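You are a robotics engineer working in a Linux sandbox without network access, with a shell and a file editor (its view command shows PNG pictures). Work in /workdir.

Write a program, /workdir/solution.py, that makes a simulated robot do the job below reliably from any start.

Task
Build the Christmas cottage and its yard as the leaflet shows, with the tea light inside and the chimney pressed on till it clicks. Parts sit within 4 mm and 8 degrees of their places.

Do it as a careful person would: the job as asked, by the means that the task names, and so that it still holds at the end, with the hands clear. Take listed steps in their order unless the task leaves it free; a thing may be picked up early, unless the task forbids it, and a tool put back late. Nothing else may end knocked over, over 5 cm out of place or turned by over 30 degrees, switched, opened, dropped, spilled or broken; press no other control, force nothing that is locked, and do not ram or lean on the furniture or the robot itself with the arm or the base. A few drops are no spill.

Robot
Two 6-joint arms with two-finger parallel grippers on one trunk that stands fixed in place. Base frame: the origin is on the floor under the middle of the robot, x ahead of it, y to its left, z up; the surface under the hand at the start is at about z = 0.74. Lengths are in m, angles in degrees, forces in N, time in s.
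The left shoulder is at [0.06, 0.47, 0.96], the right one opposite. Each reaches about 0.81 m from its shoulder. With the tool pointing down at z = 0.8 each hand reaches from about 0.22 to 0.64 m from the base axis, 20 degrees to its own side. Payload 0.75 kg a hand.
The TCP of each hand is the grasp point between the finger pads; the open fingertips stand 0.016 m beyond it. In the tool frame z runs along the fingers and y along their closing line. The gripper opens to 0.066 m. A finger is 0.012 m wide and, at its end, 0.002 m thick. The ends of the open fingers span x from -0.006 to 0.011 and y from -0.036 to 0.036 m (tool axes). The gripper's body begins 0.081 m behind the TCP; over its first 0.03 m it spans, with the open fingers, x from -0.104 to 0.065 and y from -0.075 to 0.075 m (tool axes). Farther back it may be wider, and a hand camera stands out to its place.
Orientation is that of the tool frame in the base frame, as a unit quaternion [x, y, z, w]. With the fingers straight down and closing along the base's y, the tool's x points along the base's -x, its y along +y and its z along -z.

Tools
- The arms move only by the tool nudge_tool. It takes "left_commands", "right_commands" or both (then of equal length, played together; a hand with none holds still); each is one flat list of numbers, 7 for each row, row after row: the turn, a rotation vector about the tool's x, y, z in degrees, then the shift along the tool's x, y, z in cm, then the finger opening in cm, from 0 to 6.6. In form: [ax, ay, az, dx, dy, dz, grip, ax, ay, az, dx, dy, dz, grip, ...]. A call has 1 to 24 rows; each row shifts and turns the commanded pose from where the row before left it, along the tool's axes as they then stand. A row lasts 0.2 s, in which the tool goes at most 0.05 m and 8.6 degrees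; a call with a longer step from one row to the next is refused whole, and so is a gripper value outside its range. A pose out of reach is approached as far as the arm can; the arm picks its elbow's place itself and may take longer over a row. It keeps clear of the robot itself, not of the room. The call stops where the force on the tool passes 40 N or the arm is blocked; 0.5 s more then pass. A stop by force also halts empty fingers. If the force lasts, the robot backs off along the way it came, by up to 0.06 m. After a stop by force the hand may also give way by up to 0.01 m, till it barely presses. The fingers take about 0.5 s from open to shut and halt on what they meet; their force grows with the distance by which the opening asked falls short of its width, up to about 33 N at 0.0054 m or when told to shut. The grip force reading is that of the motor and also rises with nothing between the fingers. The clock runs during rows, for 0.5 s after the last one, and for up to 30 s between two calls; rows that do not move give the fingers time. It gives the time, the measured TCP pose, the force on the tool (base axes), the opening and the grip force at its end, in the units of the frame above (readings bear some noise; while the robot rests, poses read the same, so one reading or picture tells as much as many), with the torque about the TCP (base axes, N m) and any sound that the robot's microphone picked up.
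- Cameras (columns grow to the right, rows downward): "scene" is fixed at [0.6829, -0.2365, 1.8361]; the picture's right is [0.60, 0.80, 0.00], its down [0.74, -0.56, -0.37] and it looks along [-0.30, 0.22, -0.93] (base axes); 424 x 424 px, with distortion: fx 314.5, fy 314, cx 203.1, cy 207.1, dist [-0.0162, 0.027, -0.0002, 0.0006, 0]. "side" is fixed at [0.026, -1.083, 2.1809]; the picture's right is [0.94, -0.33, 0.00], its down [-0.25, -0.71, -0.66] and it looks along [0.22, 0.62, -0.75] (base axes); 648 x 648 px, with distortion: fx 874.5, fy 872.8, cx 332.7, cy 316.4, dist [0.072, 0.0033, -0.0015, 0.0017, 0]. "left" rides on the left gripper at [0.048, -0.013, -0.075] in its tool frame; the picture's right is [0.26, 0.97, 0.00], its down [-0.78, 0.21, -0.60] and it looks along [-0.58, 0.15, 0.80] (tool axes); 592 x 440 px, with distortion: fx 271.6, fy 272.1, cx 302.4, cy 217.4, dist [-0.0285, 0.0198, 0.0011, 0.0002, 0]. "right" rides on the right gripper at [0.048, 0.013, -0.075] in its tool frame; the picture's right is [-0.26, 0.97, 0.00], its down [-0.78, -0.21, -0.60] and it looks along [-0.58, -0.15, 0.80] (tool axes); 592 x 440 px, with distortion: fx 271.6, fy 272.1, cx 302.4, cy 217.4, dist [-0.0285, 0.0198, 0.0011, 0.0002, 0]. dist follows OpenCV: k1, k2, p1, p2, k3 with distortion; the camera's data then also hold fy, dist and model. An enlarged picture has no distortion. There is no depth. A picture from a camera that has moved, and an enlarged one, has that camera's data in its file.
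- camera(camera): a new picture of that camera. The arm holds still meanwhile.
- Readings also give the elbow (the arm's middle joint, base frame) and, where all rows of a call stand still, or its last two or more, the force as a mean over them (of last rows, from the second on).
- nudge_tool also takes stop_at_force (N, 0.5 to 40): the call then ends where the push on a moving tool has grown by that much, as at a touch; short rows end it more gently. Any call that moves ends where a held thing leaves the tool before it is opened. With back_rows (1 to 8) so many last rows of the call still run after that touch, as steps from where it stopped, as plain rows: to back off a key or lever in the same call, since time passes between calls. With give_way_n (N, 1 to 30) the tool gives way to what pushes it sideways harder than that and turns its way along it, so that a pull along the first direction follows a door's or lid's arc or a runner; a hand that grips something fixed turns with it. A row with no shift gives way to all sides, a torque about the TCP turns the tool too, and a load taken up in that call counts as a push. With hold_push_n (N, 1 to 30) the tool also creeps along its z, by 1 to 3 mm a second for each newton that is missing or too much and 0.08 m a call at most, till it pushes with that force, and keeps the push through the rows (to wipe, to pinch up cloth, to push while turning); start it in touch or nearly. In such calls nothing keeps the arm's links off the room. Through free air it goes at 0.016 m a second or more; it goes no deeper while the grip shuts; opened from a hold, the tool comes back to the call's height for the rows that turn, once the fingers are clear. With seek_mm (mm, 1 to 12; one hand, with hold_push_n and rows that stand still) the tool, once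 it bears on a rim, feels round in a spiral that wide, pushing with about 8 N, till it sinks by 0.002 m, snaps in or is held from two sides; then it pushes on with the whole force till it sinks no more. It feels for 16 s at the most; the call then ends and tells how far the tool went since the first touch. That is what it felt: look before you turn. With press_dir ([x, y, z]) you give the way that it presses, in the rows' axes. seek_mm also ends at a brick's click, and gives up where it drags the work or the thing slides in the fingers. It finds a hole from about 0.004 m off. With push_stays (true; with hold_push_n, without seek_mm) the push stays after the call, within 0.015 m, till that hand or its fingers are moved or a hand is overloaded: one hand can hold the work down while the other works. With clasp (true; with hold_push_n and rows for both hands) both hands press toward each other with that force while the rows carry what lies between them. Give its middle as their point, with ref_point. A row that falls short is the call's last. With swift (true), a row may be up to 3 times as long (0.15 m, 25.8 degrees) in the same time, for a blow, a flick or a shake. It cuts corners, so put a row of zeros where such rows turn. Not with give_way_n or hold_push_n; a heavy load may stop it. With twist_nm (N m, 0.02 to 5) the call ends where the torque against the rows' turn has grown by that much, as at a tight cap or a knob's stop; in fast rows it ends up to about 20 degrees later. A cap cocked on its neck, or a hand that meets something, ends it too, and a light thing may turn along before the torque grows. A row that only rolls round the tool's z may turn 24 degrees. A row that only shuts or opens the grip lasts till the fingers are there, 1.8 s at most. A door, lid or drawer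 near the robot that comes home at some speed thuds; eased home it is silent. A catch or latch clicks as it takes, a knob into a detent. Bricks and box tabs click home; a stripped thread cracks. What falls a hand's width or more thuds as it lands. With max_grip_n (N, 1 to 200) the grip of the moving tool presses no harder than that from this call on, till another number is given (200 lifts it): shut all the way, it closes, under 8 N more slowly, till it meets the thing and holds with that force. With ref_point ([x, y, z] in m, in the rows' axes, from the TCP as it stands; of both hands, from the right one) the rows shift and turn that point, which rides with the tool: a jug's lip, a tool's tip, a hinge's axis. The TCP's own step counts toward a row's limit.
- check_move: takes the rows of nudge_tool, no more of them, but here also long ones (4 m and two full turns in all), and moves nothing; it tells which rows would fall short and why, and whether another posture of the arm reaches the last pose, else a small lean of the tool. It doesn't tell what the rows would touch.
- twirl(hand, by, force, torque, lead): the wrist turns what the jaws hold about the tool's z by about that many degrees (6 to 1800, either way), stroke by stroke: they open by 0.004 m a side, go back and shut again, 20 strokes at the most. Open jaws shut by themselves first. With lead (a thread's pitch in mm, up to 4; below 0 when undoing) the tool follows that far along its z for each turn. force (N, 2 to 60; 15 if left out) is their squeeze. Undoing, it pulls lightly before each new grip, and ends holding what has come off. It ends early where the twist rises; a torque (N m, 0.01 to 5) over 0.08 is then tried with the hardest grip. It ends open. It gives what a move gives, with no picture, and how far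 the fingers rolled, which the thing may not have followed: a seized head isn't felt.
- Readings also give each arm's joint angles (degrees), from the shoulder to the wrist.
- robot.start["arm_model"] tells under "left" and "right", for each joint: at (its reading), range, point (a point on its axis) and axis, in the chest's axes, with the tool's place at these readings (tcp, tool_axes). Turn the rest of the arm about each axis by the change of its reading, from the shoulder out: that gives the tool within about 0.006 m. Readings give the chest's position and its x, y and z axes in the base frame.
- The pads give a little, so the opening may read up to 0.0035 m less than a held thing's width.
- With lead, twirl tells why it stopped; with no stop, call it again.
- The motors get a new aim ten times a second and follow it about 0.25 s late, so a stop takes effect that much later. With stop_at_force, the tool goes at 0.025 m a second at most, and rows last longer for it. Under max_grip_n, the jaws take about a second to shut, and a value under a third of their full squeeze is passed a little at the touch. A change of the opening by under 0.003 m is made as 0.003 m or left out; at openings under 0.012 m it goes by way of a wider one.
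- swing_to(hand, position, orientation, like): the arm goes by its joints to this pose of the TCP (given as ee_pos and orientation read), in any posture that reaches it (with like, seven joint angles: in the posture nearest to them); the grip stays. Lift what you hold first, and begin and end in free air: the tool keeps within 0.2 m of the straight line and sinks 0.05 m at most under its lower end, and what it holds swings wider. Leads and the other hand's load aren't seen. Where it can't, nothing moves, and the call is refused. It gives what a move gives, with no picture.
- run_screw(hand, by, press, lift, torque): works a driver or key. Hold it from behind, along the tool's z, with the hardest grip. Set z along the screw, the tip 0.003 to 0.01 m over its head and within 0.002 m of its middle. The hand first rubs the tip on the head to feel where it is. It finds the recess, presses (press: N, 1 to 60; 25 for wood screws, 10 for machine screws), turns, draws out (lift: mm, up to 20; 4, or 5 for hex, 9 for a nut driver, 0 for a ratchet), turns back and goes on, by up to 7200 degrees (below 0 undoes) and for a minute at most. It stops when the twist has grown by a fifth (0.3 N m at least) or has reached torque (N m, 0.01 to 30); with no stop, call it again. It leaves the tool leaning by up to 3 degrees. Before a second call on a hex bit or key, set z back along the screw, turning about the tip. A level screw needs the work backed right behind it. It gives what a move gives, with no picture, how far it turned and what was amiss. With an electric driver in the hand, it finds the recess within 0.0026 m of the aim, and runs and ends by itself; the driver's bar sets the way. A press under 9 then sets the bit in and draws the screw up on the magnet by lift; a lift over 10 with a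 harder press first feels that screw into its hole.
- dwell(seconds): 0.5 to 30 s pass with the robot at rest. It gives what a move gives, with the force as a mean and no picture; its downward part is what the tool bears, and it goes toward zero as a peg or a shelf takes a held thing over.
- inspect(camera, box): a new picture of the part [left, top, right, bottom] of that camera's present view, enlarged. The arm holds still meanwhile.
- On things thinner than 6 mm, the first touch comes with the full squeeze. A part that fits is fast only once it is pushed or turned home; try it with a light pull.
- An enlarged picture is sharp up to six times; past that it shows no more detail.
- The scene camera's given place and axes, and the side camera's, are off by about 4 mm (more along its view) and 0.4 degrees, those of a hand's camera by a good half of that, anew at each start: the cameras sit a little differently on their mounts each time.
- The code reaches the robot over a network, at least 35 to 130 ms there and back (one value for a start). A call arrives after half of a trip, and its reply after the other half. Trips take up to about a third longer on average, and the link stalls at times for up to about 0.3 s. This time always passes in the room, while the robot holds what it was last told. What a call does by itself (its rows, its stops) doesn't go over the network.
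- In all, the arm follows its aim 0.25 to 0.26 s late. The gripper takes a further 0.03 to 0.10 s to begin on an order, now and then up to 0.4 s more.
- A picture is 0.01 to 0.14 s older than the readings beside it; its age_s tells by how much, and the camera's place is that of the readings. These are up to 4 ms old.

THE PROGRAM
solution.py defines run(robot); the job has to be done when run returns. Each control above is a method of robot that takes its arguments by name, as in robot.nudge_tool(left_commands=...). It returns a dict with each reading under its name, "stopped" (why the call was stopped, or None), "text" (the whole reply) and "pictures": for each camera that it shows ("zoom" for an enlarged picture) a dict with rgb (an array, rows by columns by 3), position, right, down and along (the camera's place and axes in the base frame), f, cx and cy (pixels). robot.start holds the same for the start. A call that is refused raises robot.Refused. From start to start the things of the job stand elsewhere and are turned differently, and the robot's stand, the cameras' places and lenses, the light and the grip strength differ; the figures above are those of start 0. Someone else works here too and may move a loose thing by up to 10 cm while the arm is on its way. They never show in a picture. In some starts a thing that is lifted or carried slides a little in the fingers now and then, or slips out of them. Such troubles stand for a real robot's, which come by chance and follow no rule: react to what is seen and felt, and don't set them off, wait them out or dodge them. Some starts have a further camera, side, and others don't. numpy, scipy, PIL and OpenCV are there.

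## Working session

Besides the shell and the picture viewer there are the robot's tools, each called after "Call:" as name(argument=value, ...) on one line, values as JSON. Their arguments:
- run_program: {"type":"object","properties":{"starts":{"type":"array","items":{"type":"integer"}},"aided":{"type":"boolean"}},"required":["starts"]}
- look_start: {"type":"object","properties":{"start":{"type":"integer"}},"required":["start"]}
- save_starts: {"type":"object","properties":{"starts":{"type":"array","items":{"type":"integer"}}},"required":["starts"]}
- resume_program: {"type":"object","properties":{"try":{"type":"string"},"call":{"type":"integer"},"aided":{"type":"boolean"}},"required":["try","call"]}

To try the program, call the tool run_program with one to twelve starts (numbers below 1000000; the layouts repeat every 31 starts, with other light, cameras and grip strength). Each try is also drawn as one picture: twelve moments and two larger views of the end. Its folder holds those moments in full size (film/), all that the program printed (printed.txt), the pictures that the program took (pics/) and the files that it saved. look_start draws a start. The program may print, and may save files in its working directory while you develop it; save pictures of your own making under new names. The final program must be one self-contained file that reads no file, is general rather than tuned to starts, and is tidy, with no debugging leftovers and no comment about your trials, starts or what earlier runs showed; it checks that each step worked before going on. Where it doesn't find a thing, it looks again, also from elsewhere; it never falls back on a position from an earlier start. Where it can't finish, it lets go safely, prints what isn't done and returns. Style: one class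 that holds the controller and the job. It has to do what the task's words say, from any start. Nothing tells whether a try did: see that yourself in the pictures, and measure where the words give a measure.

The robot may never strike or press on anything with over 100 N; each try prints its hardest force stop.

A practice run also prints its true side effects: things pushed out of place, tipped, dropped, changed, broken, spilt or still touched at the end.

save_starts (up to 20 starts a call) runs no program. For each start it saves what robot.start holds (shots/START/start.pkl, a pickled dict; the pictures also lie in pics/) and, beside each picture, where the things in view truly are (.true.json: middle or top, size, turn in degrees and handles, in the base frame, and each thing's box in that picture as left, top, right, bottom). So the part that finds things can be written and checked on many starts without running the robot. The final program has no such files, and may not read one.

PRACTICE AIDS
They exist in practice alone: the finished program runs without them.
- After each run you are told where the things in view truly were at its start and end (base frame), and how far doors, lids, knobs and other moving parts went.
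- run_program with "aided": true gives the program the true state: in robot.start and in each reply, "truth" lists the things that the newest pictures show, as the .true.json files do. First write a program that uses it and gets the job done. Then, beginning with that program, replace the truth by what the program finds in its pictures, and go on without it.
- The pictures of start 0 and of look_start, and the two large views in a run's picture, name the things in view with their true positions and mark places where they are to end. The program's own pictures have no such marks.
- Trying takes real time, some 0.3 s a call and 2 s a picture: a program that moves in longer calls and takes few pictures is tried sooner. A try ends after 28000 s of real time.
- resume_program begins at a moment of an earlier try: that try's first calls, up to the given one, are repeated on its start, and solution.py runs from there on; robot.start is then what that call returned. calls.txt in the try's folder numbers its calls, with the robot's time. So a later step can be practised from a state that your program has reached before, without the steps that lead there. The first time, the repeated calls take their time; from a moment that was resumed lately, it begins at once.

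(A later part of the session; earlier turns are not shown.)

```bash
cd /workdir; cat src/f_find.py
```

```text
    # ------------------------------------------------------------ finding the kit

    def family(self, item):
        """The item and all that stands on it."""
        return [item] + [member for other in self.things.values() if other.parent is item for member in self.family(other)]

    def supports(self):
        """The table and the boards."""
        return self.fixed[:1] + [self.things[name] for name in BOARDS]

    def relocate(self, item, frame, spread, parent=None):
        """Notes that the item, with all that stands on it, is somewhere else."""
        members, change = self.family(item), frame @ inverse(item.pose)
        self.put(item, frame, spread, parent)
        for member in members[1:]:
            self.put(member, change @ member.pose, SEATED, member.parent)

    def measure_table(self, shot):
        """Finds the table's edges, and so the wall to its left and the laden side table to its right."""
        proof = evidence(shot.views[0], [BENCH, fixture(box("table", (90, 1010), (-910, 910), (720, 740), False))])
        row, column, plain = cells(proof, TABLE_GRID)
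        cost = proof.cost[row, column]
        green = plain & (cost[..., MATERIAL["table"]] < np.minimum(cost[..., MATERIAL["hand"]], 1.4))
        green = ndimage.binary_opening(green, iterations=3)
        (right, top), (left, _) = np.percentile(TABLE_GRID[green][:, 1:] / MM, [0.5, 99.5], axis=0)
        near = np.percentile(TABLE_GRID[0, green.argmax(1)[green.any(1)], 0], 20) / MM
        self.fixed = [fixture(box("table", (near, 1200), (right, left), (top - 30, top))),
                      fixture(box("snow", (0, 1200), (left + 18, left + 100), (top - 30, top + 600), False)), BENCH,
                      fixture(box("hand", (near - 100, 1200), (right - 600, right - 20), (top - 30, top), False)),
                      fixture(box("hand", (near - 100, 1200), (right - 600, right - 130), (top, top + 120), False))]

    def measure_leaflet(self, shots):
        """Rules out the space in which the leaflet stands: the largest patch of the table that is hidden in all shots."""
        seen, bare = np.zeros((2,) + TABLE_GRID.shape[:2], bool)
        for shot in shots:
            proof = evidence(self.aimed(shot).views[0], self.others())
            row, column, plain = cells(proof, TABLE_GRID)
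            seen |= plain
            bare |= plain & (proof.cost[row, column, MATERIAL["table"]] < 1.2)
        inside = (outside(self.fixed[0].shape.solids[0], TABLE_GRID - 0.02 * Z + 0.05 * Y) < 0) & (TABLE_GRID[..., 1] > -0.2)
        hidden = seen & inside & ~ndimage.binary_opening(bare, iterations=2) & (TABLE_GRID[..., 0] < 0.9)
        labels, count = ndimage.label(ndimage.binary_opening(hidden, np.ones((9, 9))))
        if count:
            patch = TABLE_GRID[labels == 1 + np.bincount(labels.ravel())[1:].argmax()] / MM
            foot = patch[patch[:, 0] < patch[:, 0].min() + 120]
            foot = foot[ConvexHull(foot[:, :2]).vertices]
            self.fixed.append(fixture(solid("hand", [point + [x, y, z] for point in foot for y in (-55, 55)
                                                     for x, z in ((-8, 0), (80, 320), (300, 320), (300, 0))], False)))

    def options(self, item, shots, near=None, wrong=()):
        """Where the shots' colours suggest that a thing is: near a point, or anywhere on the table but at the wrong places."""
        members, table = self.family(item), self.fixed[0].shape.solids[0]
        others = self.others(*members) + [fixture(box("hand", *(place[:, None] / MM + [-22, 22]), False)) for place in wrong]
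        proofs = [evidence(view, others) for shot in shots for view in self.aimed(shot).views[1:] or shot.views]
        region = np.c_[table.low[:2], np.minimum(table.high[:2], [0.62 if item.kind in BOARDS else 0.82, 1])]
        if near is not None:
            region = np.clip(near[:2], region[:, 0], region[:, 1])[:, None] + [-0.05, 0.05]
        supports, least = (self.fixed[:1], -0.2) if item.kind in BOARDS else (self.supports(), -0.4 if near is None else -1)
        scale, distinct = np.array([1, 1, 2, 0.04, 0.04, 0.04]), []
        for option in likely_poses(proofs, members, supports, region, stances(item.kind), least):
            borne = outside(table, carry(option.pose, item.shape.middle) * [1, 1, 0] + [0, 0.01, TABLE_TOP - 0.015]) < 0
            if borne and option.share > 0.1 and all(norm(difference(item.kind, option.pose, other.pose) * scale) > 0.015
                                                    for other in distinct):
                distinct.append(option)
        return [option for option in distinct if near is None or not mistaken(proofs, item.shape, option.pose)]

    def find_board(self, item, shots):
        """Finds the base, the rack or the board; the edges of it and of what stands on it tell which way round it is."""
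        def fitted(frame, chosen):
            self.relocate(item, frame, ROUGHLY)
            fits = [self.fit(shot, self.family(item)) for shot in chosen]
            return Record(pose=twisted(frame, fits[0].change[:6] * [1, 1, 0, 0, 0, 1]),
                          share=sum(fit.found.sum() for fit in fits) / (sum(fit.seen.sum() for fit in fits) + 30))

        before, frames = item.pose, [option.pose for option in self.options(item, shots)[:12]] + [item.pose]
        frames += [frames[0] @ flat(0, 0, 0, yaw) for yaw in range(15, 360, 15)]
        rough = sorted((fitted(frame, shots[:1]) for frame in frames), key=lambda fit: -fit.share)
        best = max((fitted(frame, shots) for fit in rough[:2] for frame in ways_round(fit.pose, 4)), key=lambda fit: fit.share)
        item.sure = best.share > 0.6
        self.log("BOARD", item.name, len(frames), rough[0].share, best.share, best.pose[:3, 3] * 1e3, float(yaw_of(best.pose) / DEG))
        self.relocate(item, best.pose if item.sure else before, ROUGHLY)
        if item.sure:
            self.observe(shots[0], self.family(item))
            self.observe_all(shots[1:])

    def overview(self, *corners):
        """The scene camera's picture, enlarged round these points of the table, or else over each half of it."""
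        shot = self.shoot("scene")
        halves = [[(x, y * side, 0.76) for x in (0.26, 0.76) for y in (-0.1, 0.6)] for side in (1, -1)]
        for points in [corners] if corners else halves:
            self.enlarge(shot, np.array(points))
        return shot

    def outlook(self, index):
        """Pictures of the whole table from the scene camera and from both hands, which look from elsewhere each time."""
        for arm in self.arms.values():
            x, y, distance, elevation, azimuth = OUTLOOKS[index % len(OUTLOOKS)]
            side = SIDE[arm.hand]
            tool = eye_pose(arm, np.array([x, y * side, 0.75]), distance, elevation, -azimuth * side)
            if arm.synced:
                self.travel(arm, tool)
            else:
                self.swing(arm, tool)
        return [self.overview(), *map(self.shoot, SIDE)]

    def spot(self, item, shots, wrong=()):
        """Notes where a loose part most likely is, leaving out the places where it was looked for in vain."""
        options = [option for option in self.options(item, shots, None, wrong) if not self.taken(item, option.pose)]
        self.relocate(item, options[0].pose if options else NOWHERE, spread_of(5, 10))
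        return bool(options)

    def survey(self):
        """Finds the table, the boards with their stock, and roughly the loose parts."""
        for arm in self.arms.values():
            self.calibrate(arm)
        for name in BOARDS + LOOSE:
            item = self.add(name, name, NOWHERE, SEATED)
            for member, kind, place in STOCK.get(name, ()):
                self.add(member, kind, NOWHERE @ flat(*place), SEATED, item)
        first = self.overview()
        for index in range(len(OUTLOOKS)):
            shots = self.outlook(index)
            self.measure_table(shots[0])
            for name in BOARDS:
                if not self.things[name].sure:
                    self.find_board(self.things[name], shots)
            if all(self.things[name].sure for name in BOARDS):
                break
        else:
            raise Trouble("the base, the rack or the board can't be found")
        self.observe_all(shots)
        self.measure_table(self.aimed(shots[0]))
        shots += [first] + self.outlook(index + 1)
        self.observe_all(shots[-3:])
        self.measure_leaflet(shots)
        for name in LOOSE:
            self.spot(self.things[name], shots)

    def pinpoint(self, item):
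        """Looks closely from two sides at where a part is thought to be, and finds just how it lies there."""
        target, shots, axis = middle_of(item), [], None
        box_around = target + lattice(*[(step * (item.shape.radius + 0.02), 1) for step in np.eye(3)]) * [1, 1, 0.6]
        for _ in range(2):
            arm = self.watch_from([view for arm in self.arms.values() if not arm.load for view in
                                   self.viewpoints(arm, [item], target, 0.14 + item.shape.radius, axis, elevation=45)])
            if arm:
                shots.append(self.shoot(arm.hand))
                self.observe_all(shots[-1:])
                axis = np.cross(Z, target - self.enlarge(shots[-1], box_around).views[0].pose[:3, 3])
        shots.append(self.overview(*box_around))
        views, best = [shot.views[-1] for shot in shots], Record(merit=0.9, pose=None)
        options = self.options(item, shots, target)[:5]
        if "tree" not in item.kind:                           # the other parts can be told by their edges alone
            options.append(Record(pose=item.pose, share=0.35, score=options[0].score if options else 1))
        for option in options:
            upright = option.pose[2, 2] > 0.9999
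            spread = spread_of((4, 4, 1), (0.7, 0.7, 5)) if upright else spread_of((4, 4, 2), 8)
            fit = align(views, self.others(item), [moved(item, option.pose)], spread, np.zeros(6), (16, 10, 6, 4))
            share = fit.found[0] / (fit.seen[0] + 10)
            merit = share + option.share * option.score / options[0].score
            self.note("%.2f/%.2f/%.2f" % (option.share, option.score * 1e3, share))
            if merit > best.merit and share > 0.4 and not self.taken(item, twisted(option.pose, fit.change)):
                best = Record(merit=merit, pose=twisted(option.pose, fit.change))
        item.sure = best.pose is not None
        if item.sure:
            self.relocate(item, best.pose, spread_of(2, 3))
            if item.kind == "post":
                self.find_grooves(item, views)
        return shots

    def find_grooves(self, item, views):
        """Turns a post's pose, if the views clearly call for it, till its grooves lie on the faces that show stripes."""
        marks = np.array([[(9, y, z) for z in range(6, 62, 4)] for y in range(-5, 6)]) * MM
        others, scores = self.others(item), np.array([0.02, 0.02, -0.02, -0.02])
        for view in views:
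            eye, change = view.pose[:3, 3], align([view], others, [item], spread_of(1.5, 1), np.zeros(6), (7, 4, 2.5)).change
            for index, frame in enumerate(ways_round(twisted(item.pose, change), 4)):
                pixels, rays = project(view, carry(frame, marks)), carry(frame, marks).reshape(-1, 3) - eye
                bare = (cast(others + view.hands, eye, unit(rays))[0] > norm(rays)) & in_view(view, pixels.reshape(-1, 2), 2)
                striped = np.clip(np.ptp(np.log(colours_at(view.rgb, pixels).sum(2) + 1), axis=0) - 0.25, -0.15, 0.15)
                scores[index] += max(-unit(rays.mean(0)) @ frame[:3, 0], 0) ** 2 * striped @ bare.reshape(len(marks), -1).all(0)
        self.note("grooves %s" % scores)
        item.pose = ways_round(item.pose, 4)[np.argmax(scores + np.roll(scores, -1))]

    def locate(self, item):
        """Finds a part unless its pose is known: first where it was, then all over the table."""
        wrong = []
        for index in range(len(OUTLOOKS) + 2):
            if not item.sure and item.pose[2, 3] > 0:
                wrong.append(middle_of(item))
                self.pinpoint(item)
            if item.sure:
                return
            shots = self.outlook(index)
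            self.observe_all(shots)
            self.spot(item, shots, wrong[1:])
        raise Trouble(f"the {item.name} can't be found")

    def look(self, arms, focus, close=None):
        """Corrects the estimate by these hands' pictures, enlarged round some points if they are given.

        A thing of the focus that doesn't show well where it is expected is looked for around there. Gives those not found.
        """
        shots = [self.shoot(arm.hand) if close is None else self.enlarge(self.shoot(arm.hand), close) for arm in arms]
        shares = self.observe_all(shots)
        for item in focus:
            if self.seek(shots, item):
                shares.update(self.observe_all(shots, self.family(item)))
        return [item.name for item in focus if shares.get(item.name, 1) < 0.5]

    def seek(self, shots, item):
        """Tries the ways in which a thing may have slid, and takes one that fits the shots clearly better, if any."""
        members, (pivot, twists) = self.family(item), self.leeway(item)
        others = self.others(*members)

        def fitted(twist):
            change = twisted(pivot, twist) @ inverse(pivot)
            first, *borne = (moved(member, change @ member.pose) for member in members)
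            root = 2.5 * lever((first.pose - pivot)[:3, 3]) @ twists
            fit = align([self.aimed(shot).views[0 if item.kind in BOARDS else -1] for shot in shots], others + borne, [first],
                        root @ root.T + spread_of(0.4, 0.2), np.zeros(6), (12, 7, 4, 2.5) if twist.any() else (4, 2.5))
            return Record(pose=twisted(first.pose, fit.change), found=fit.found[0],
                          share=(fit.found[0] + 15) / (fit.seen[0] + 20))

        if fitted(np.zeros(6)).share > (0.86 if item.holder else 0.74):
            return False
        for shot in shots:
            if len(shot.views) == 1 and item.kind not in BOARDS:
                self.enlarge(shot, skin_of(item))
        present = fitted(np.zeros(6))
        fits = [fitted(size * twist) for twist in twists.T for size in (-16, -12, -8, -4, 4, 8, 12, 16)
                if abs(size) * norm(twist * np.repeat([1, 2 * item.shape.radius], 3)) > 2.5 * MM]
        best = max([present] + [fit for fit in fits if fit.found >= present.found and not self.buried(item, fit.pose)],
                   key=lambda fit: fit.share - norm((fit.pose - item.pose)[:3, 3]) / 0.5)
        self.note("%.2f>%.2f" % (present.share, best.share))
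        if best.share < max(present.share + 0.12 / len(shots), 0.55):
            return False
        change = twisted(item.pose, difference(item.kind, item.pose, best.pose)) @ inverse(item.pose)
        for member in members:
            member.pose = change @ member.pose
        if item.holder:
            item.hold = inverse(item.holder.tool) @ item.pose
        self.unsettle(item, 2)
        return True

    def buried(self, item, frame):
        """Whether more of a thing than its pegs would be in the ground, were it there."""
        points = carry(frame, item.shape.skin[item.shape.skin[:, 2] >= 0])
        return np.any(points[:, 2] < ground(self.supports(), points) - 3 * MM)

    def taken(self, item, frame):
        """Whether much of a thing would be inside another one whose pose is known, were it there."""
        def inside(other):
            points = carry(inverse(other.pose) @ frame, item.shape.patches[:, :3])
            return np.min([outside(body, points) for body in other.shape.solids], 0) < 2 * MM

        return any(inside(other).mean() > 0.5 for other in self.things.values()
                   if other.sure and other is not item and other.kind not in BOARDS)

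    def leeway(self, item):
        """A pivot, and as columns the twists about it by which a thing may slide a little, in the fingers or where it stands."""
        if not item.holder:
            lengthwise = 2 if item.kind == "roof" else 0.7
            spread = spread_of((1, 1, 0), (0, 0, 0.4)) if item.kind in BOARDS else spread_of((lengthwise, 0.7, 0.7), 1)
            return pose(None, item.pose[:3, 3]), both(item.pose[:3, :3]) @ np.sqrt(spread)
        tool = item.holder.tool
        level = unit(np.cross(tool[:3, 1], Z))
        axes = linalg.block_diag(np.c_[level, tool[:3, 1], np.cross(level, tool[:3, 1])], tool[:3, :3])
        spread = spread_of((1, 0.2, 1), (max(abs(item.grip.lean) / 16, 0.5), 1.5, 0.5))
        return pose(None, carry(tool, PADS)), axes @ np.sqrt(spread)

    def unsettle(self, item, size):
        """Allows for a thing's having slid by about that many millimetres."""
        pivot, twists = self.leeway(item)
        axes = item.holder.tool[:3, :3] if item.holder else np.eye(3)
        root = size * both(axes.T) @ lever((item.pose - pivot)[:3, 3]) @ twists
        self.loosen(item, root @ root.T)

    def doubt(self):
        """Allows for the boards' having been nudged, and for the arms' being less well known than was thought."""
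        for name in BOARDS:
            self.unsettle(self.things[name], 3)
        for arm in self.arms.values():
            self.spread[arm.slot, arm.slot] += ARM_DOUBT
```

```bash
cd /workdir; cat src/g_handle.py
```

```text
    # ------------------------------------------------------------ handling a part

    def confirm(self, arms, focus, close=None):
        """Looks, and gives up the step if a thing of the focus is not where it should be."""
        for name in self.look(arms, focus, close):
            if not self.things[name].holder:
                self.things[name].sure = False
            raise Trouble(f"the {name} is not where it was expected")

    def close_on(self, arm, item, grip):
        """Shuts the fingers on a part, which they centre between them."""
        middle = pose(None, PADS)
        off = twist_between(middle, inverse(arm.tool) @ item.pose @ grip.pose @ middle) * [1, 0, 1, 0, 1, 0]
        self.set_grip(arm, 0, max_grip_n=grip.squeeze)
        self.log("closed", item.name, arm.opening * 1e3, grip.width * 1e3, off * U)
        askew = 0.014 if grip.rank < 0 else 0.012 * abs(grip.lean) * DEG
        if not max(grip.width - 0.009, 0.0012) < arm.opening < grip.width + 0.006 + askew:
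            item.faults[grip.rank] += 1
            self.set_grip(arm, grip.opening)
            return False
        if item.holder:
            item.holder.load = None
        item.hold, item.holder, item.grip, item.parent = twisted(middle, off) @ inverse(grip.pose @ middle), arm, grip, None
        arm.load, item.done = item, False
        self.refresh()
        self.rebind(item, self.slopes(None, 0 * Z), spread_of(0.2, 0.5))
        self.unsettle(item, 1.2)
        return True

    def reach_for(self, item, link, back=Z):
        """Takes the open fingers round a part, from above or from another direction; while in doubt, it looks again."""
        arm, within = link.arm, link.grip.pose
        arm.grip, item.pose = link.opening, link.frame
        try:
            self.travel(arm, shifted(item.pose @ within, 0.045 * back), room=[item.pose @ within])
            self.confirm([arm], [item.parent, item] if item.parent else [item], skin_of(item))
        except Trouble:
            item.faults[link.grip.rank] += 1 if item.sure else 0.4
            raise
        for distance, pace in ((0.016, 0.015), (0.006, 0.01), (0, 0.006)):
            self.move(arm, shifted(item.pose @ within, distance * back), pace)
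            apart = (self.slopes(item, arm.tool[:3, 3]) - self.slopes(arm, arm.tool[:3, 3]))[:3]
            if np.trace(apart @ self.spread @ apart.T) > (2 * MM) ** 2:
                self.log("AGAIN", np.sqrt(np.trace(apart @ self.spread @ apart.T)) * 1e3, arm.joints / DEG)
                self.look([arm], [], skin_of(item))
            if distance < 0.01 and link.opening - link.grip.width < 4 * MM:
                self.settle(arm, shifted(item.pose @ within, distance * back), 0.7 * MM)
        self.settle(arm, item.pose @ within, 1.8 * MM, 2)

    def take(self, item, link, back=Z):
        """Grips a part and lifts it."""
        arm, parent = link.arm, item.parent
        self.reach_for(item, link, back)
        if parent:
            self.unsettle(parent, 2)
        if not self.close_on(arm, item, altered(link.grip, opening=link.opening)):
            item.sure = False
            raise Trouble(f"the fingers missed the {item.name}")
        self.move(arm, shifted(arm.tool, 0.02 * Z), pace=0.008, rest=0, free=False)
        housed = parent is self.things["base"]
        self.move(arm, shifted(arm.tool, max(0.025, housed * PARTS[item.kind].entry) * Z), pace=0.015, rest=2)
        if link.grip.lean:                                    # the fingers may or may not have pressed the part straight
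            item.hold = inverse(swivelled(inverse(item.hold), -X * link.grip.lean / 2))
            self.refresh()
            self.unsettle(item, 4)
            self.look([arm], [item], skin_of(item))
            self.log("FETCH", item.name, link.grip.lean, twist_between(np.eye(4), inverse(item.grip.pose) @ inverse(item.hold)) * U, arm.opening * 1e3)

    def scoop(self, item):
        """Takes a wall that has fallen over."""
        best, obstacles = Record(cost=np.inf), self.others()
        for grip, arm in product(fallen_grips(item), self.arms.values()):
            tool = item.pose @ grip.pose
            cost = grip.cost + self.strain(arm, backed(tool, 0.045), tool, shifted(tool, 0.09 * Z))
            stages = (arm_things(arm.hand, backed(tool, back), grip.opening) for back in (0.002, 0.02, 0.045))
            if cost < best.cost and all(gap(pieces[:2], obstacles, MM) >= grip.room
                                        and gap(pieces[2:], obstacles, 0.008) >= 0.008 for pieces in stages):
                best = Record(cost=cost, arm=arm, frame=item.pose, opening=grip.opening, grip=grip)
        if best.cost == np.inf:
            raise Trouble(f"no finger gets under the {item.name}")
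        self.log("SCOOP", best.arm.hand, best.cost, best.opening, best.grip.straight[:3, 3] * 1e3, (item.pose @ best.grip.pose)[:3, 2], item.pose[:3, 1])
        self.take(item, best, -(item.pose @ best.grip.pose)[:3, 2])
        item.hold = inverse(best.grip.straight)
        self.move(best.arm, shifted(best.arm.tool, 0.045 * Z), pace=0.015, rest=2)
        self.unsettle(item, 3)
        self.look([best.arm], [item], skin_of(item))

    def hand_over(self, item, meeting):
        """Passes the held part to the other hand."""
        giver, taker, opening = item.holder, self.partner(item.holder), item.grip.opening
        item.hold, taker.grip = meeting.hold, meeting.grip.opening
        self.travel(giver, meeting.frame @ inverse(item.hold))
        if not self.route(taker, backed(meeting.frame @ meeting.grip.pose, 0.06), 0.012):  # it is trapped behind the giver
            self.withdraw(giver)
            self.withdraw(taker)
            self.travel(giver, meeting.frame @ inverse(item.hold))
        self.travel(taker, backed(item.pose @ meeting.grip.pose, 0.06), alone=True)
        self.unsettle(item, 2)
        self.confirm([giver, taker], [item], skin_of(item))
        self.move(taker, backed(item.pose @ meeting.grip.pose, 0.025), pace=0.015)
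        self.look([taker], [item])
        self.move(taker, backed(item.pose @ meeting.grip.pose, 0.008), pace=0.01)
        self.move(taker, item.pose @ meeting.grip.pose, pace=0.006)
        self.settle(taker, item.pose @ meeting.grip.pose, 1.5 * MM, 3)
        passed = self.close_on(taker, item, meeting.grip)
        if passed:
            self.set_grip(giver, opening)
        leaving = giver if passed else taker
        self.move(leaving, backed(leaving.tool, 0.06), pace=0.015, rest=2)
        if not passed:
            raise Trouble(f"the other hand missed the {item.name}")
        self.confirm([giver, taker], [item], skin_of(item))

    def fit_in(self, item, parent, link):
        """Sets the held part into its seat and lets it go. The other hand watches."""
        arm, helper, entry = item.holder, self.partner(item.holder), PARTS[item.kind].entry
        spot, base = inverse(parent.pose) @ link.frame, self.things["base"]
        bearers = [base, parent] if parent.name == "roof" else [parent]
        feet = item.shape.skin[item.shape.skin[:, 2] < item.shape.skin[:, 2].min() + MM]
        wide = np.ptp(feet[:, 0]) > 0.05 and item.kind not in FLAT_FOOTED

        def over(height, aside=0 * Z):
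            return shifted(parent.pose @ spot, height * Z + aside) @ inverse(item.hold)

        def error():
            return twist_between(parent.pose @ spot, item.pose)

        def entered():
            heights = (carry(item.pose, feet) - carry(parent.pose @ spot, feet))[:, 2]
            return error()[2] < max(entry - 0.0035, 0.0025) and (item.kind in FLAT_FOOTED or heights.max() < entry - 0.002)

        def look(close=False, size=0):
            mouth = carry(shifted(parent.pose @ spot, entry * Z), item.shape.skin[item.shape.skin[:, 2] < 0.02])
            for bearer in bearers:
                self.unsettle(bearer, min(size, 0.7))
            self.unsettle(item, size)
            self.confirm(watchers, bearers + [item], np.vstack([mouth, skin_of(item)]) if close else None)

        self.travel(arm, over(entry + 0.03), room=[over(0)])
        busy = [piece for height in (0, entry + 0.03) for piece in arm_things(arm.hand, over(height), link.opening)]
        views = self.viewpoints(helper, [moved(item, shifted(link.frame, height * Z)) for height in (entry, 0)],
                                link.frame[:3, 3] + (entry + feet[0, 2]) * Z, 0.2, over(0)[:3, 1], busy)
        watchers = [helper, arm] if self.watch_from(views, alone=True) else [arm]
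        look(size=2)
        link = self.easiest(arm, item, [parent.pose @ spot], self.held_grip(item), entry + 0.01, np.inf)
        if not link:
            raise Trouble(f"the {item.name} sits badly in the fingers")
        drift = 0 * Z
        for attempt in range(12):
            closing = unit(arm.tool[:3, 1] * [1, 1, 0])
            aside = np.sqrt(max(attempt - 2, 0)) * MM * (1.2 * np.cos(2.4 * attempt) * np.cross(Z, closing)
                                                         + 0.7 * np.sin(2.4 * attempt) * closing)
            self.move(arm, over(entry + 0.013), pace=0.01, rest=2)
            if attempt % 4 == 0:
                look(close=True)
            for height in (0.008, 0.003):
                self.move(arm, over(entry + height, aside - drift), pace=0.005)
            self.log("hover", error() * U)
            self.move(arm, over(entry - 0.0015, aside - drift), pace=0.003, free=False)
            self.log("touch", error() * U)
            drift += 0.25 * (error()[:3] - aside) * [1, 1, 0]
            self.press(arm, arm.aim, 4, -0.5 * MM * Z)
            self.log("press", error() * U, 4)
            depth = (entry - error()[2]) / MM
            if (1.8 < depth < 4.5 if wide else depth > 1.2 and not entered()) and norm(error()[:2]) < 1.8 * MM + norm(aside):
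                self.press(arm, arm.aim, 2.5, -2.5 * MM * Z)
                self.log("press", error() * U, 10)
            sunk = entered()
            if sunk and wide:
                look(size=1.5)
                self.log("level", error() * U)
            if entered() and self.lower(arm, over, error, look) or self.fast(item):
                break
            self.move(arm, shifted(arm.tool, (entry + 0.02 - error()[2]) * Z), pace=0.008, rest=0, free=False)
            if sunk or attempt % 4 == 1:
                look(size=1)
        else:
            raise Trouble(f"the {item.name} doesn't go in")
        self.let_go(arm, link.opening, parent)
        for bearer in bearers:
            self.unsettle(bearer, 1)
        self.confirm(watchers, bearers + [item], skin_of(item))
        if item.kind == "post":
            self.find_grooves(item, [watcher.view for watcher in watchers])
        self.log("RESULT", item.name, error() * U, *self.notes)

    def lower(self, arm, over, error, look):
        """Lowers a part that has begun to go in; tells whether it got down to its seat."""
        kind = PARTS[arm.load.kind]
        jams, enough = 0, (0.0015, 0.004, 0.005) if kind.round else (0.0015, 0.002, kind.entry / 4)
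        while jams < 3:
            height = error()[2] - 0.012 if error()[2] > 0.016 else -0.002 - 0.0015 * jams
            self.move(arm, over(height), pace=0.006, free=False)
            self.log("lower", height * 1e3, error() * U)
            if height < 0 or error()[2] > height + 0.004:
                look(size=0.7)
                self.log("lowered", error() * U)
                if error()[2] < enough[jams]:
                    return True
                if norm(error()[3:]) > 5 * DEG and not kind.round:
                    break
                jams += 1
        return False

    def fast(self, item):
        """Whether this is the chimney, and it has clicked onto the roof."""
        return self.clicked and item is self.things["chimney"]

    def press_home(self, item, roof):
        """Presses the chimney down with the shut fingers, ever harder, till it is heard to click."""
        top, roof.done = item.shape.skin[:, 2].max(), False
        grips = [Record(pose=grip_pose(Z * (top + 0.006), 0, 0, tilt), width=0, opening=0.006)
                 for tilt in (0, 15, -15, 30, -30, 45, -45)]
        links = [self.easiest(arm, item, ways_round(item.pose, 24), grip, 0.04) for arm in self.arms.values() for grip in grips]
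        if not any(links):
            raise Trouble(f"the {item.name} can't be pressed")
        link = min(filter(None, links), key=lambda link: link.cost - 40 * (link.frame @ link.grip.pose)[2, 2] ** 2)
        arm, within = link.arm, inverse(item.pose) @ link.frame @ link.grip.pose
        arm.grip = 0.04
        self.travel(arm, shifted(item.pose @ within, 0.035 * Z), room=[item.pose @ within])
        self.confirm([arm], [self.things["base"], item], skin_of(item))
        arm.grip = 0.004
        for height in (0.01, 0, -0.007):
            self.move(arm, shifted(item.pose @ within, height * Z), pace=0.006, free=height >= 0)
        start, shift = arm.aim, 0 * Z
        for force in (5, 10, 15, 20, 25, 29):
            shift += (item.pose @ within - arm.tool)[:3, 3] * [1, 1, 0]
            reply = self.press(arm, start, force, shift)
            self.log("home", force, (inverse(item.pose) @ arm.tool @ inverse(within))[:3, 3] * 1e3, reply[arm.hand + "_ft_force"])
            if self.clicked or reply["stopped"] or carry(arm.tool, 0.017 * Z)[2] < item.pose[2, 3] + top - 0.01:
                break
        self.press(arm, start, 0, 0 * Z)
        arm.grip = 0.04
        self.move(arm, shifted(item.pose @ within, 0.035 * Z), pace=0.012, rest=2, free=False)
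        self.check_roof(arm)

    def check_roof(self, arm):
        """Looks where the base, the roof and the chimney are, after the hand has been at them."""
        focus = [self.things[name] for name in ("base", "roof", "chimney")]
        for item in focus:
            self.unsettle(item, 1.5)
        self.confirm([arm], focus, skin_of(focus[1]))
        self.log("HOME", difference("roof", focus[0].pose @ flat(0, 35, 62), focus[1].pose) * U, difference("chimney", focus[1].pose @ flat(0, 0, 60.5), focus[2].pose) * U)

    def slide_roof(self, roof, base, spot):
        """Slides the roof back along its ridge, by the chimney that is fast on it."""
        chimney = self.things["chimney"]
        plan = self.plan_for(chimney, chimney.pose)
        if not plan:
            raise Trouble("the roof can't be set straight")
        arm = plan.start.arm
        self.reach_for(chimney, plan.start)
        shift = (base.pose @ spot - roof.pose)[:3, 3] * [1, 1, 0]
        off = (chimney.pose @ plan.start.grip.pose - arm.tool)[:3, 3] @ arm.tool[:3, 1]
        goal = shifted(arm.tool, shift + off * arm.tool[:3, 1] + MM * Z)
        self.set_grip(arm, 0, max_grip_n=10)
        self.move(arm, goal, pace=0.004)
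        self.settle(arm, goal, 0.8 * MM, 3)
        self.log("SLIDE", shift * 1e3, twist_between(goal, arm.tool) * U)
        self.relocate(roof, shifted(roof.pose, shift), SEATED, base)
        self.set_grip(arm, plan.start.opening)
        self.move(arm, shifted(arm.tool, 0.045 * Z), pace=0.012, rest=2)
        self.check_roof(arm)

    def set_down(self, item, link):
        """Puts the held part down on level ground, and sees how it comes to rest."""
        arm = item.holder
        self.travel(arm, shifted(link.frame, 0.04 * Z) @ inverse(item.hold), room=[link.frame @ inverse(item.hold)])
        self.unsettle(item, 2)
        self.look([arm], [item], skin_of(item))
        for height in (0.012, -0.001):
            self.move(arm, shifted(link.frame, height * Z) @ inverse(item.hold), pace=0.006, free=height > 0)
        self.let_go(arm, link.opening)
        item.sure = not self.look([arm], [item], skin_of(item)) and link.frame[2, 2] > 0.999
        self.locate(item)

    def release(self, arm):
        """Lowers the held part where it is, till it or the hand is about to touch something, and lets it go."""
        tool = arm.tool
        while gap(self.bulk(arm, tool), self.obstacles(arm), 0.003) >= 0.003 and self.strain(arm, tool) < np.inf:
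            tool = shifted(tool, -0.003 * Z)
        self.move(arm, tool, pace=0.01)
        self.let_go(arm, arm.load.grip.opening)

    def let_go(self, arm, opening, parent=None):
        """Opens the fingers and draws them up, clear of the part."""
        item = self.unload(arm, spread_of(1.5, 2), parent)
        self.set_grip(arm, opening)
        rise = skin_of(item)[:, 2].max() - carry(arm.tool, PADS)[2] + 0.025
        self.move(arm, shifted(arm.tool, min(rise, 0.04) * Z), pace=0.012, rest=2)
```

```bash
cd /workdir; cat src/h_job.py
```

```text
    # ------------------------------------------------------------ the job

    def seated(self, item, parent, spot, slack=3 * MM):
        """Whether a part is in its place."""
        error = difference(item.kind, parent.pose @ spot, item.pose)
        return not item.holder and norm(error[:2]) < slack and abs(error[2]) < 3.5 * MM and norm(error[3:]) < 6 * DEG

    def plan_for(self, item, seat):
        return self.plan(item, ways_round(seat, PARTS[item.kind].turns), PARTS[item.kind].entry + 0.02)

    def plan_aside(self, item):
        """A plan that takes a part away from the base, to stand or lie there. A wall that lay flat could not be taken again."""
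        if item.kind in PANELS and not item.holder:
            return None
        for around in ([0.45, -0.5], [0.45, -0.3], [0.4, 0.4], [0.3, -0.3], [0.3, 0.3]):
            for place in islice(self.free_places(item, np.array(around), 0.04), 1):
                level, goals = skin_of(moved(item, place))[:, 2].min(), ways_round(place, 12) * (item.kind in FLAT_FOOTED)
                for yaw in range(0, 360, 30) if item.kind not in ("tea light", "roof") else ():
                    for frame in ways_round(flat(0, 0, 0, yaw) @ pose(turn(X * (104 if "tree" in item.kind else 92) * DEG)), 4):
                        lying = moved(item, frame)
                        goals.append(shifted(frame, np.r_[(place[:3, 3] - middle_of(lying))[:2],
                                                          level - skin_of(lying)[:, 2].min()]))
                plan = self.plan(item, goals, 0.04, final=False)
                if plan:
                    return plan
        return None

    def bring(self, item, planner):
        """Gets a part into the hand that can take it to its goal, and gives the last link of the plan, if there is one."""
        def sound(plan):
            return plan and abs(plan.start.grip.lean) <= 5

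        for _ in range(8):
            plan = planner()
            racked = any(item is other for other in self.borne_by(self.things["rack"]))
            if racked and not sound(plan) and self.draw_rack(lambda: sound(planner())):
                self.locate(item)
                continue
            if not plan and (item.holder or item.kind not in PANELS or item.pose[2, 2] > 0.98):
                return None
            if not plan:
                self.scoop(item)
            elif not item.holder:
                self.take(item, plan.start)
            elif plan.meeting:
                self.hand_over(item, plan.meeting)
            elif not plan.stopover:
                return plan.end
            elif plan.board:
                self.fit_in(item, plan.board, plan.end)
            else:
                self.set_down(item, plan.end)
        raise Trouble(f"the {item.name} doesn't get into a useful grip")

    def recover(self):
        """After some trouble: takes the hands up out of the work, and makes sure of the robot's command."""
        for arm in self.arms.values():
            if self.fast(arm.load):
                self.let_go(arm, arm.load.grip.opening, self.things["roof"])
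            if gap(self.bulk(arm, arm.tool), self.others(arm.load), 0.015) < 0.015 or not arm.synced:
                path = self.raised(arm, next(self.exits(arm, arm.tool, 0.008)), arm.tool[2, 3] + 0.05)
                self.follow(arm, path[1:] or path, 0.015, free=False)
            if not arm.synced:
                self.swing(arm, tool_at(arm.hand, arm.joints))

    def persist(self, step, *arguments):
        """Tries a step till it says that it is done; a board that has been lost is found again first."""
        reason = "it doesn't stay done"
        for _ in range(TRIES):
            try:
                for board in map(self.things.get, BOARDS):
                    for index in range(len(OUTLOOKS)):
                        if not board.sure:
                            self.find_board(board, self.outlook(index))
                if step(*arguments):
                    return
            except Trouble as trouble:
                reason = trouble
                self.log("TROUBLE", trouble)
                self.recover()
                self.doubt()
        raise Trouble(reason)

    def build(self, name, parent, spot):
        """Does one step of the leaflet; tells whether the part is now in its place.

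        The roof, which no hole guides, is judged more strictly.
        """
        item, parent, slack = self.things[name], self.things[parent], (2 if name == "roof" else 3) * MM
        self.empty_hands(item)
        self.locate(parent)
        if self.fast(item):
            self.put(item, parent.pose @ spot, SEATED, parent)
            item.sure = True
        self.locate(item)
        if not self.seated(item, parent, spot, slack):
            if name == "roof" and self.clicked and self.seated(item, parent, spot, 0.015):
                self.slide_roof(item, parent, spot)
            elif link := self.bring(item, lambda: self.plan_for(item, parent.pose @ spot)):
                self.fit_in(item, parent, link)
            else:
                self.make_room(item, parent.pose @ spot)
        if name == "chimney" and not self.clicked and self.seated(item, parent, spot):
            self.press_home(item, parent)
        item.done = self.seated(item, parent, spot, slack) and (name != "chimney" or self.clicked)
        if item.done:
            self.put(item, item.pose, SEATED, parent)
        return item.done

    def lay_aside(self, item):
        """Puts a part out of the way."""
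        self.empty_hands(item)
        self.locate(item)
        self.log("ASIDE", item.name)
        link = self.bring(item, lambda: self.plan_aside(item))
        if not link:
            item.sure = bool(item.holder)
            raise Trouble(f"no grip gets hold of the {item.name}")
        self.set_down(item, link)
        return True

    def empty_hands(self, kept=None):
        """Puts down whatever else a hand still holds."""
        for arm in self.arms.values():
            if arm.load and arm.load is not kept:
                self.lay_aside(arm.load)
        return True

    def hindrances(self, item, seat):
        """As few loose neighbours of a part or of its seat as have to go for it to be taken there."""
        others = [other for other in map(self.things.get, ("snowman", "lamp") + LOOSE)
                  if not (item.holder or other is item or other.done) and gap([other], [item, moved(item, seat)], 0.2) < 0.2]
        frames, needed = [other.pose for other in others], []
        for other in others:
            other.pose = NOWHERE
        for other, frame in zip(others, frames) if others and self.plan_for(item, seat) else ():
            other.pose = frame
            if not self.plan_for(item, seat):
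                other.pose = NOWHERE
                needed.append(other)
        for other, frame in zip(others, frames):
            other.pose = frame
        return needed

    def within_reach(self, item, seat, shift):
        """Whether a hand could set a part into its seat, were the base slid by that much."""
        kind = PARTS[item.kind]
        with supposing(self.family(self.things["base"]), shift):
            return any(self.easiest(arm, item, ways_round(shifted(seat, shift), kind.turns), grip, kind.entry + 0.02)
                       for grip in kind.grips for arm in self.arms.values())

    def make_room(self, item, seat):
        """For a part that can't be taken to its seat: slides the base, or lays aside what hinders, or else the part itself."""
        shift = self.best_shift(BOARDS[1:] + LOOSE, lambda shift: all(
            self.within_reach(item, seat, shift + [0.008, miss, 0]) for miss in (0.012, -0.012)))
        if norm(shift) <= 0.05 * self.within_reach(item, seat, 0 * Z) or not self.slide(self.things["base"], shift):
            self.lay_aside(next(filter(self.plan_aside, self.hindrances(item, seat)), item))

    def hemmed_in(self, shift):
        """The loose parts that the cottage would put out of reach before their turn, were the base slid by that much."""
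        base, room, items = self.things["base"], self.fixed, []
        seats, built = {"base": shifted(base.pose, shift)}, []
        with supposing([base], shift):
            for name, parent, spot in STEPS:
                item, seats[name] = self.things[name], seats[parent] @ spot
                if name in LOOSE[1:] and gap([item], built + [base], 0.1) < 0.1:
                    self.fixed = room + built
                    plan = self.plan_for(item, seats[name])
                    if not plan or plan.start.cost > 5:
                        items.append(item)
                built.append(thing(item.kind, seats[name]))
        self.fixed = room
        return items

    def borne_by(self, board):
        """The things that stand on a board, or lie well within its edges."""
        inner = board.shape.highs[0, :2] - 0.02
        return [item for item in self.things.values() if item is not board and not item.holder
                and (item.parent is board or np.all(np.abs(carry(inverse(board.pose), middle_of(item)))[:2] < inner))]

    def in_the_way(self, board, shift, names):
        """Those of these things that a board would come too near, were it slid by that much."""
        swept, borne = [moved(board, shifted(board.pose, share * shift)) for share in (1, 0.75, 0.5, 0.25)], self.borne_by(board)
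        return (item for item in self.others(*borne) if item.name in names
                and gap(swept, [item], 0.012) < np.clip(gap([board], [item], 0.012) - 2 * MM, -5 * MM, 0.01))

    def best_shift(self, names, useful=lambda shift: True):
        """The useful shift that takes the base past these things, as near as can be to where both hands reach all of it."""
        base, table = self.things["base"], self.fixed[0].shape.solids[0]
        near = table.low[0] - 0.005 - holes_of(base)[:, 0].min()  # pressing on a seat must not tip the base over the edge
        ideal = np.array([max(near, 0.375), 0.04, base.pose[2, 3]]) - base.pose[:3, 3]
        steps = sorted(lattice((0.01 * X, 20), (0.01 * Y, 12)), key=lambda step: (step[0] < 0, norm(step * [1.5, 1, 1])))
        free = (ideal + step for step in steps if step[0] > -0.035 and not any(self.in_the_way(base, ideal + step, names)))
        return next(filter(useful, free), 0 * Z)

    def clear_way(self):
        """Lays aside the loose parts that lean on the base, keep it from being slid, or would be hemmed in by it."""
        base, loose = self.things["base"], [self.things[name] for name in LOOSE]
        for item in loose[1:]:
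            with suppress(Trouble):
                self.locate(item)
        shift, free = self.best_shift(BOARDS[1:] + LOOSE), self.best_shift(BOARDS[1:])
        shift = free if norm(free - shift) > 0.025 else shift * (norm(shift) > 0.025)
        leaning = [item for item in loose[1:] if gap([base], [item], 0.003) < 0.003]
        awkward = {item.name: item for item in (*leaning, *self.in_the_way(base, shift, LOOSE), *self.hemmed_in(shift))}
        for item in awkward.values():
            if self.plan_aside(item):
                with suppress(Trouble):
                    self.persist(self.lay_aside, item)

    def hold_on(self, board, shift):
        """How a hand can slide a board by that much: by the base's ring, or with a corner of the shut fingertips in a hole."""
        def free(hold):
            stages = [arm_things(hold.arm.hand, shifted(hold.tool, share * shift), hold.opening) for share in (0, 0.5, 1)]
            return (gap(stages[0], borne, 0.008) >= 0.008 and gap(stages[0][2:], [board], 0.008) >= 0.008
                    and gap(sum(stages, []), self.others(board, self.fixed[0], *borne), 0.01) >= 0.01)

        way, borne, holds = unit(shift), self.borne_by(board), []
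        for arm, spin, tilt in product([arm for arm in self.arms.values() if not arm.load], range(0, 360, 15), (0, 15, 28, 38)):
            if board.name == "base":
                tool = shifted(board.pose @ flat(0, 35), -0.003 * way) @ grip_pose(Z * 5 * MM * np.sin(tilt * DEG), 0, spin, tilt)
                holds.append(Record(arm=arm, tool=tool, opening=WIDE, hole=0 * Z,
                                    cost=((tilt - 15) / 25) ** 2 + 3 * norm(np.cross(tool[:3, 1], way)) ** 2))
            tool = board.pose @ grip_pose(0 * Z, 0, spin, tilt) @ flat(-6, 0)
            holds += [Record(arm=arm, tool=shifted(tool, hole - MM * way), opening=0.035, hole=hole,
                             cost=5 + ((tilt - 38) / 10) ** 2 + 8 * norm(unit(hole) - way) ** 2
                             + 12 * norm(unit(tool[:3, 2] * [1, 1, 0]) + way) ** 2)
                      for hole in holes_of(board) if tilt and hole @ way > 0]
        for hold in holds:
            hold.cost += self.strain(hold.arm, shifted(hold.tool, 0.05 * Z), hold.tool, shifted(hold.tool, shift))
        return next((hold for hold in sorted(holds, key=lambda hold: hold.cost) if hold.cost < np.inf and free(hold)), None)

    def slide(self, board, whole):
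        """Slides a board by one stroke of a shift; tells whether a hand could get at it."""
        self.log("drag", board.name, board.pose[:3, 3] * 1e3, whole * 1e3)
        for stroke in (0.07, 0.03):
            shift = whole / np.ceil(norm(whole) / stroke)
            if hold := self.hold_on(board, shift):
                break
        else:
            return False
        arm, within, by_ring = hold.arm, inverse(board.pose) @ hold.tool, not hold.hole.any()
        arm.grip = hold.opening
        self.travel(arm, shifted(hold.tool, 0.05 * Z), room=[hold.tool, shifted(hold.tool, shift)])
        self.confirm([arm], [board])
        arm.grip = WIDE if by_ring else 0
        for height, pace in ((0.015, 0.015), (0.005, 0.01), (-0.001, 0.005)):
            self.move(arm, shifted(board.pose @ within, height * Z), pace, free=height > 0)
        if by_ring:
            self.set_grip(arm, 0, max_grip_n=25)
        else:
            self.press(arm, arm.aim, TOW_FORCE, 0 * Z)
            self.log("TOW", arm.hand, hold.cost, hold.tool[:3, 2], hold.hole * 1e3, twist_between(board.pose @ within, arm.tool) * U)
        for item in self.borne_by(board):
            item.parent = item.parent or board
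        for item in map(self.things.get, LOOSE):
            item.sure &= item.done or gap([board], [item], 0.012) >= 0.012
        start, gone = arm.tool, 0 * Z
        goal = shifted(start, -(0.003 if by_ring else TOW_FORCE / 460) * Z)
        for _ in range(2):                                    # a second pull makes up for the arm's giving way
            if norm(shift - gone) > 0.004 and (arm.opening > 0.04 or not by_ring):
                path, goal = self.line(arm, goal, shifted(goal, shift - gone), 0.007), shifted(goal, shift - gone)
                if self.follow(arm, path, 0.012, free=False)["stopped"]:
                    break
                gone = (arm.tool - start)[:3, 3] * [1, 1, 0] - 0.004 * unit(shift)
                self.log("stroke", shift * 1e3, twist_between(start, arm.tool) * U)
        veer = np.cross(hold.hole, gone) / (hold.hole @ hold.hole + 0.3 * board.shape.radius ** 2)
        self.relocate(board, twisted(board.pose, np.r_[gone - np.cross(veer, hold.hole), veer] * [1, 1, 0, 0, 0, 1]), ROUGHLY)
        self.set_grip(arm, WIDE if by_ring else 0)
        self.move(arm, shifted(arm.tool, 0.015 * Z), pace=0.01, free=False)
        arm.grip = hold.opening
        self.move(arm, shifted(arm.tool, 0.05 * Z), rest=2)
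        self.confirm([arm], [board])
        return True

    def draw_base(self, slack=0.025):
        """Slides the base a stroke toward where both hands reach all of it; tells whether there is no more to do."""
        shift = self.best_shift(BOARDS[1:] + LOOSE)
        return norm(shift) < slack or not self.slide(self.things["base"], shift)

    def draw_rack(self, useful):
        """Slides the rack a stroke nearer, but never far from its place, if that would be useful; tells whether it did."""
        rack = self.things["rack"]
        if self.rack_home is None:
            self.rack_home = rack.pose
        shift = (self.rack_home @ flat(-12, -39) - rack.pose)[:3, 3] * [1, 1, 0]
        if shift[0] > -0.008 or any(self.in_the_way(rack, shift, BOARDS[:2] + LOOSE)):
            return False
        with supposing([rack] + self.borne_by(rack), shift + 0.015 * unit(shift)):
            worthwhile = useful()
        return worthwhile and self.slide(rack, shift)

    def review(self):
        """Looks the whole work over from both sides, and notes which parts don't show in their places."""
        base, shares = self.things["base"], {}
        parts = self.family(base)[1:]
        for arm in self.arms.values():
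            if self.watch_from(self.viewpoints(arm, self.family(base), base.pose[:3, 3] + 0.03 * Z, 0.3, elevation=50)):
                for item in parts:
                    self.unsettle(item, 1)
                for name, share in self.observe(self.enlarge(self.shoot(arm.hand), skin_of(base)), self.family(base)).items():
                    shares[name] = max(share, shares.get(name, 0))
        for name, parent, spot in STEPS:
            item = self.things[name]
            self.log("REVIEW", name, shares.get(name, -1.0), difference(item.kind, self.things[parent].pose @ spot, item.pose) * U)
            item.sure = shares.get(name, 1) > 0.4
            item.done = item.sure and self.seated(item, self.things[parent], spot)
        return True

    def assemble(self):
        self.survey()
        self.log("SURVEYED")
        for _ in range(3):
            self.clear_way()
            with suppress(Trouble):
                self.persist(self.draw_base)
        for _ in range(2):
            for due in accumulate(LEAFLET):
                for step in self.left_of(due):
                    with suppress(Trouble):
                        self.persist(self.build, *step)
                for step in self.left_of(due):
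                    self.persist(self.build, *step)
            self.persist(self.review)
            if not self.left_of(STEPS):
                break

    def left_of(self, steps):
        return [step for step in steps if step[0] not in self.things or not self.things[step[0]].done]

    def finish(self):
        """Puts down what the hands still hold, and takes them clear."""
        with suppress(Trouble):
            self.persist(self.empty_hands)
        for arm in self.arms.values():
            if arm.load:
                with suppress(Trouble):
                    self.release(arm)
        for arm in [*self.arms.values()] * 2:
            self.withdraw(arm)

    def work(self):
        try:
            self.assemble()
        except Trouble as trouble:
            print(f"Stopped: {trouble}.")
        finally:
            self.finish()
            missing = [name for name, _, _ in self.left_of(STEPS)]
            print(f"Not in place: {', '.join(missing)}." if missing else "The cottage and its yard are built.")
```

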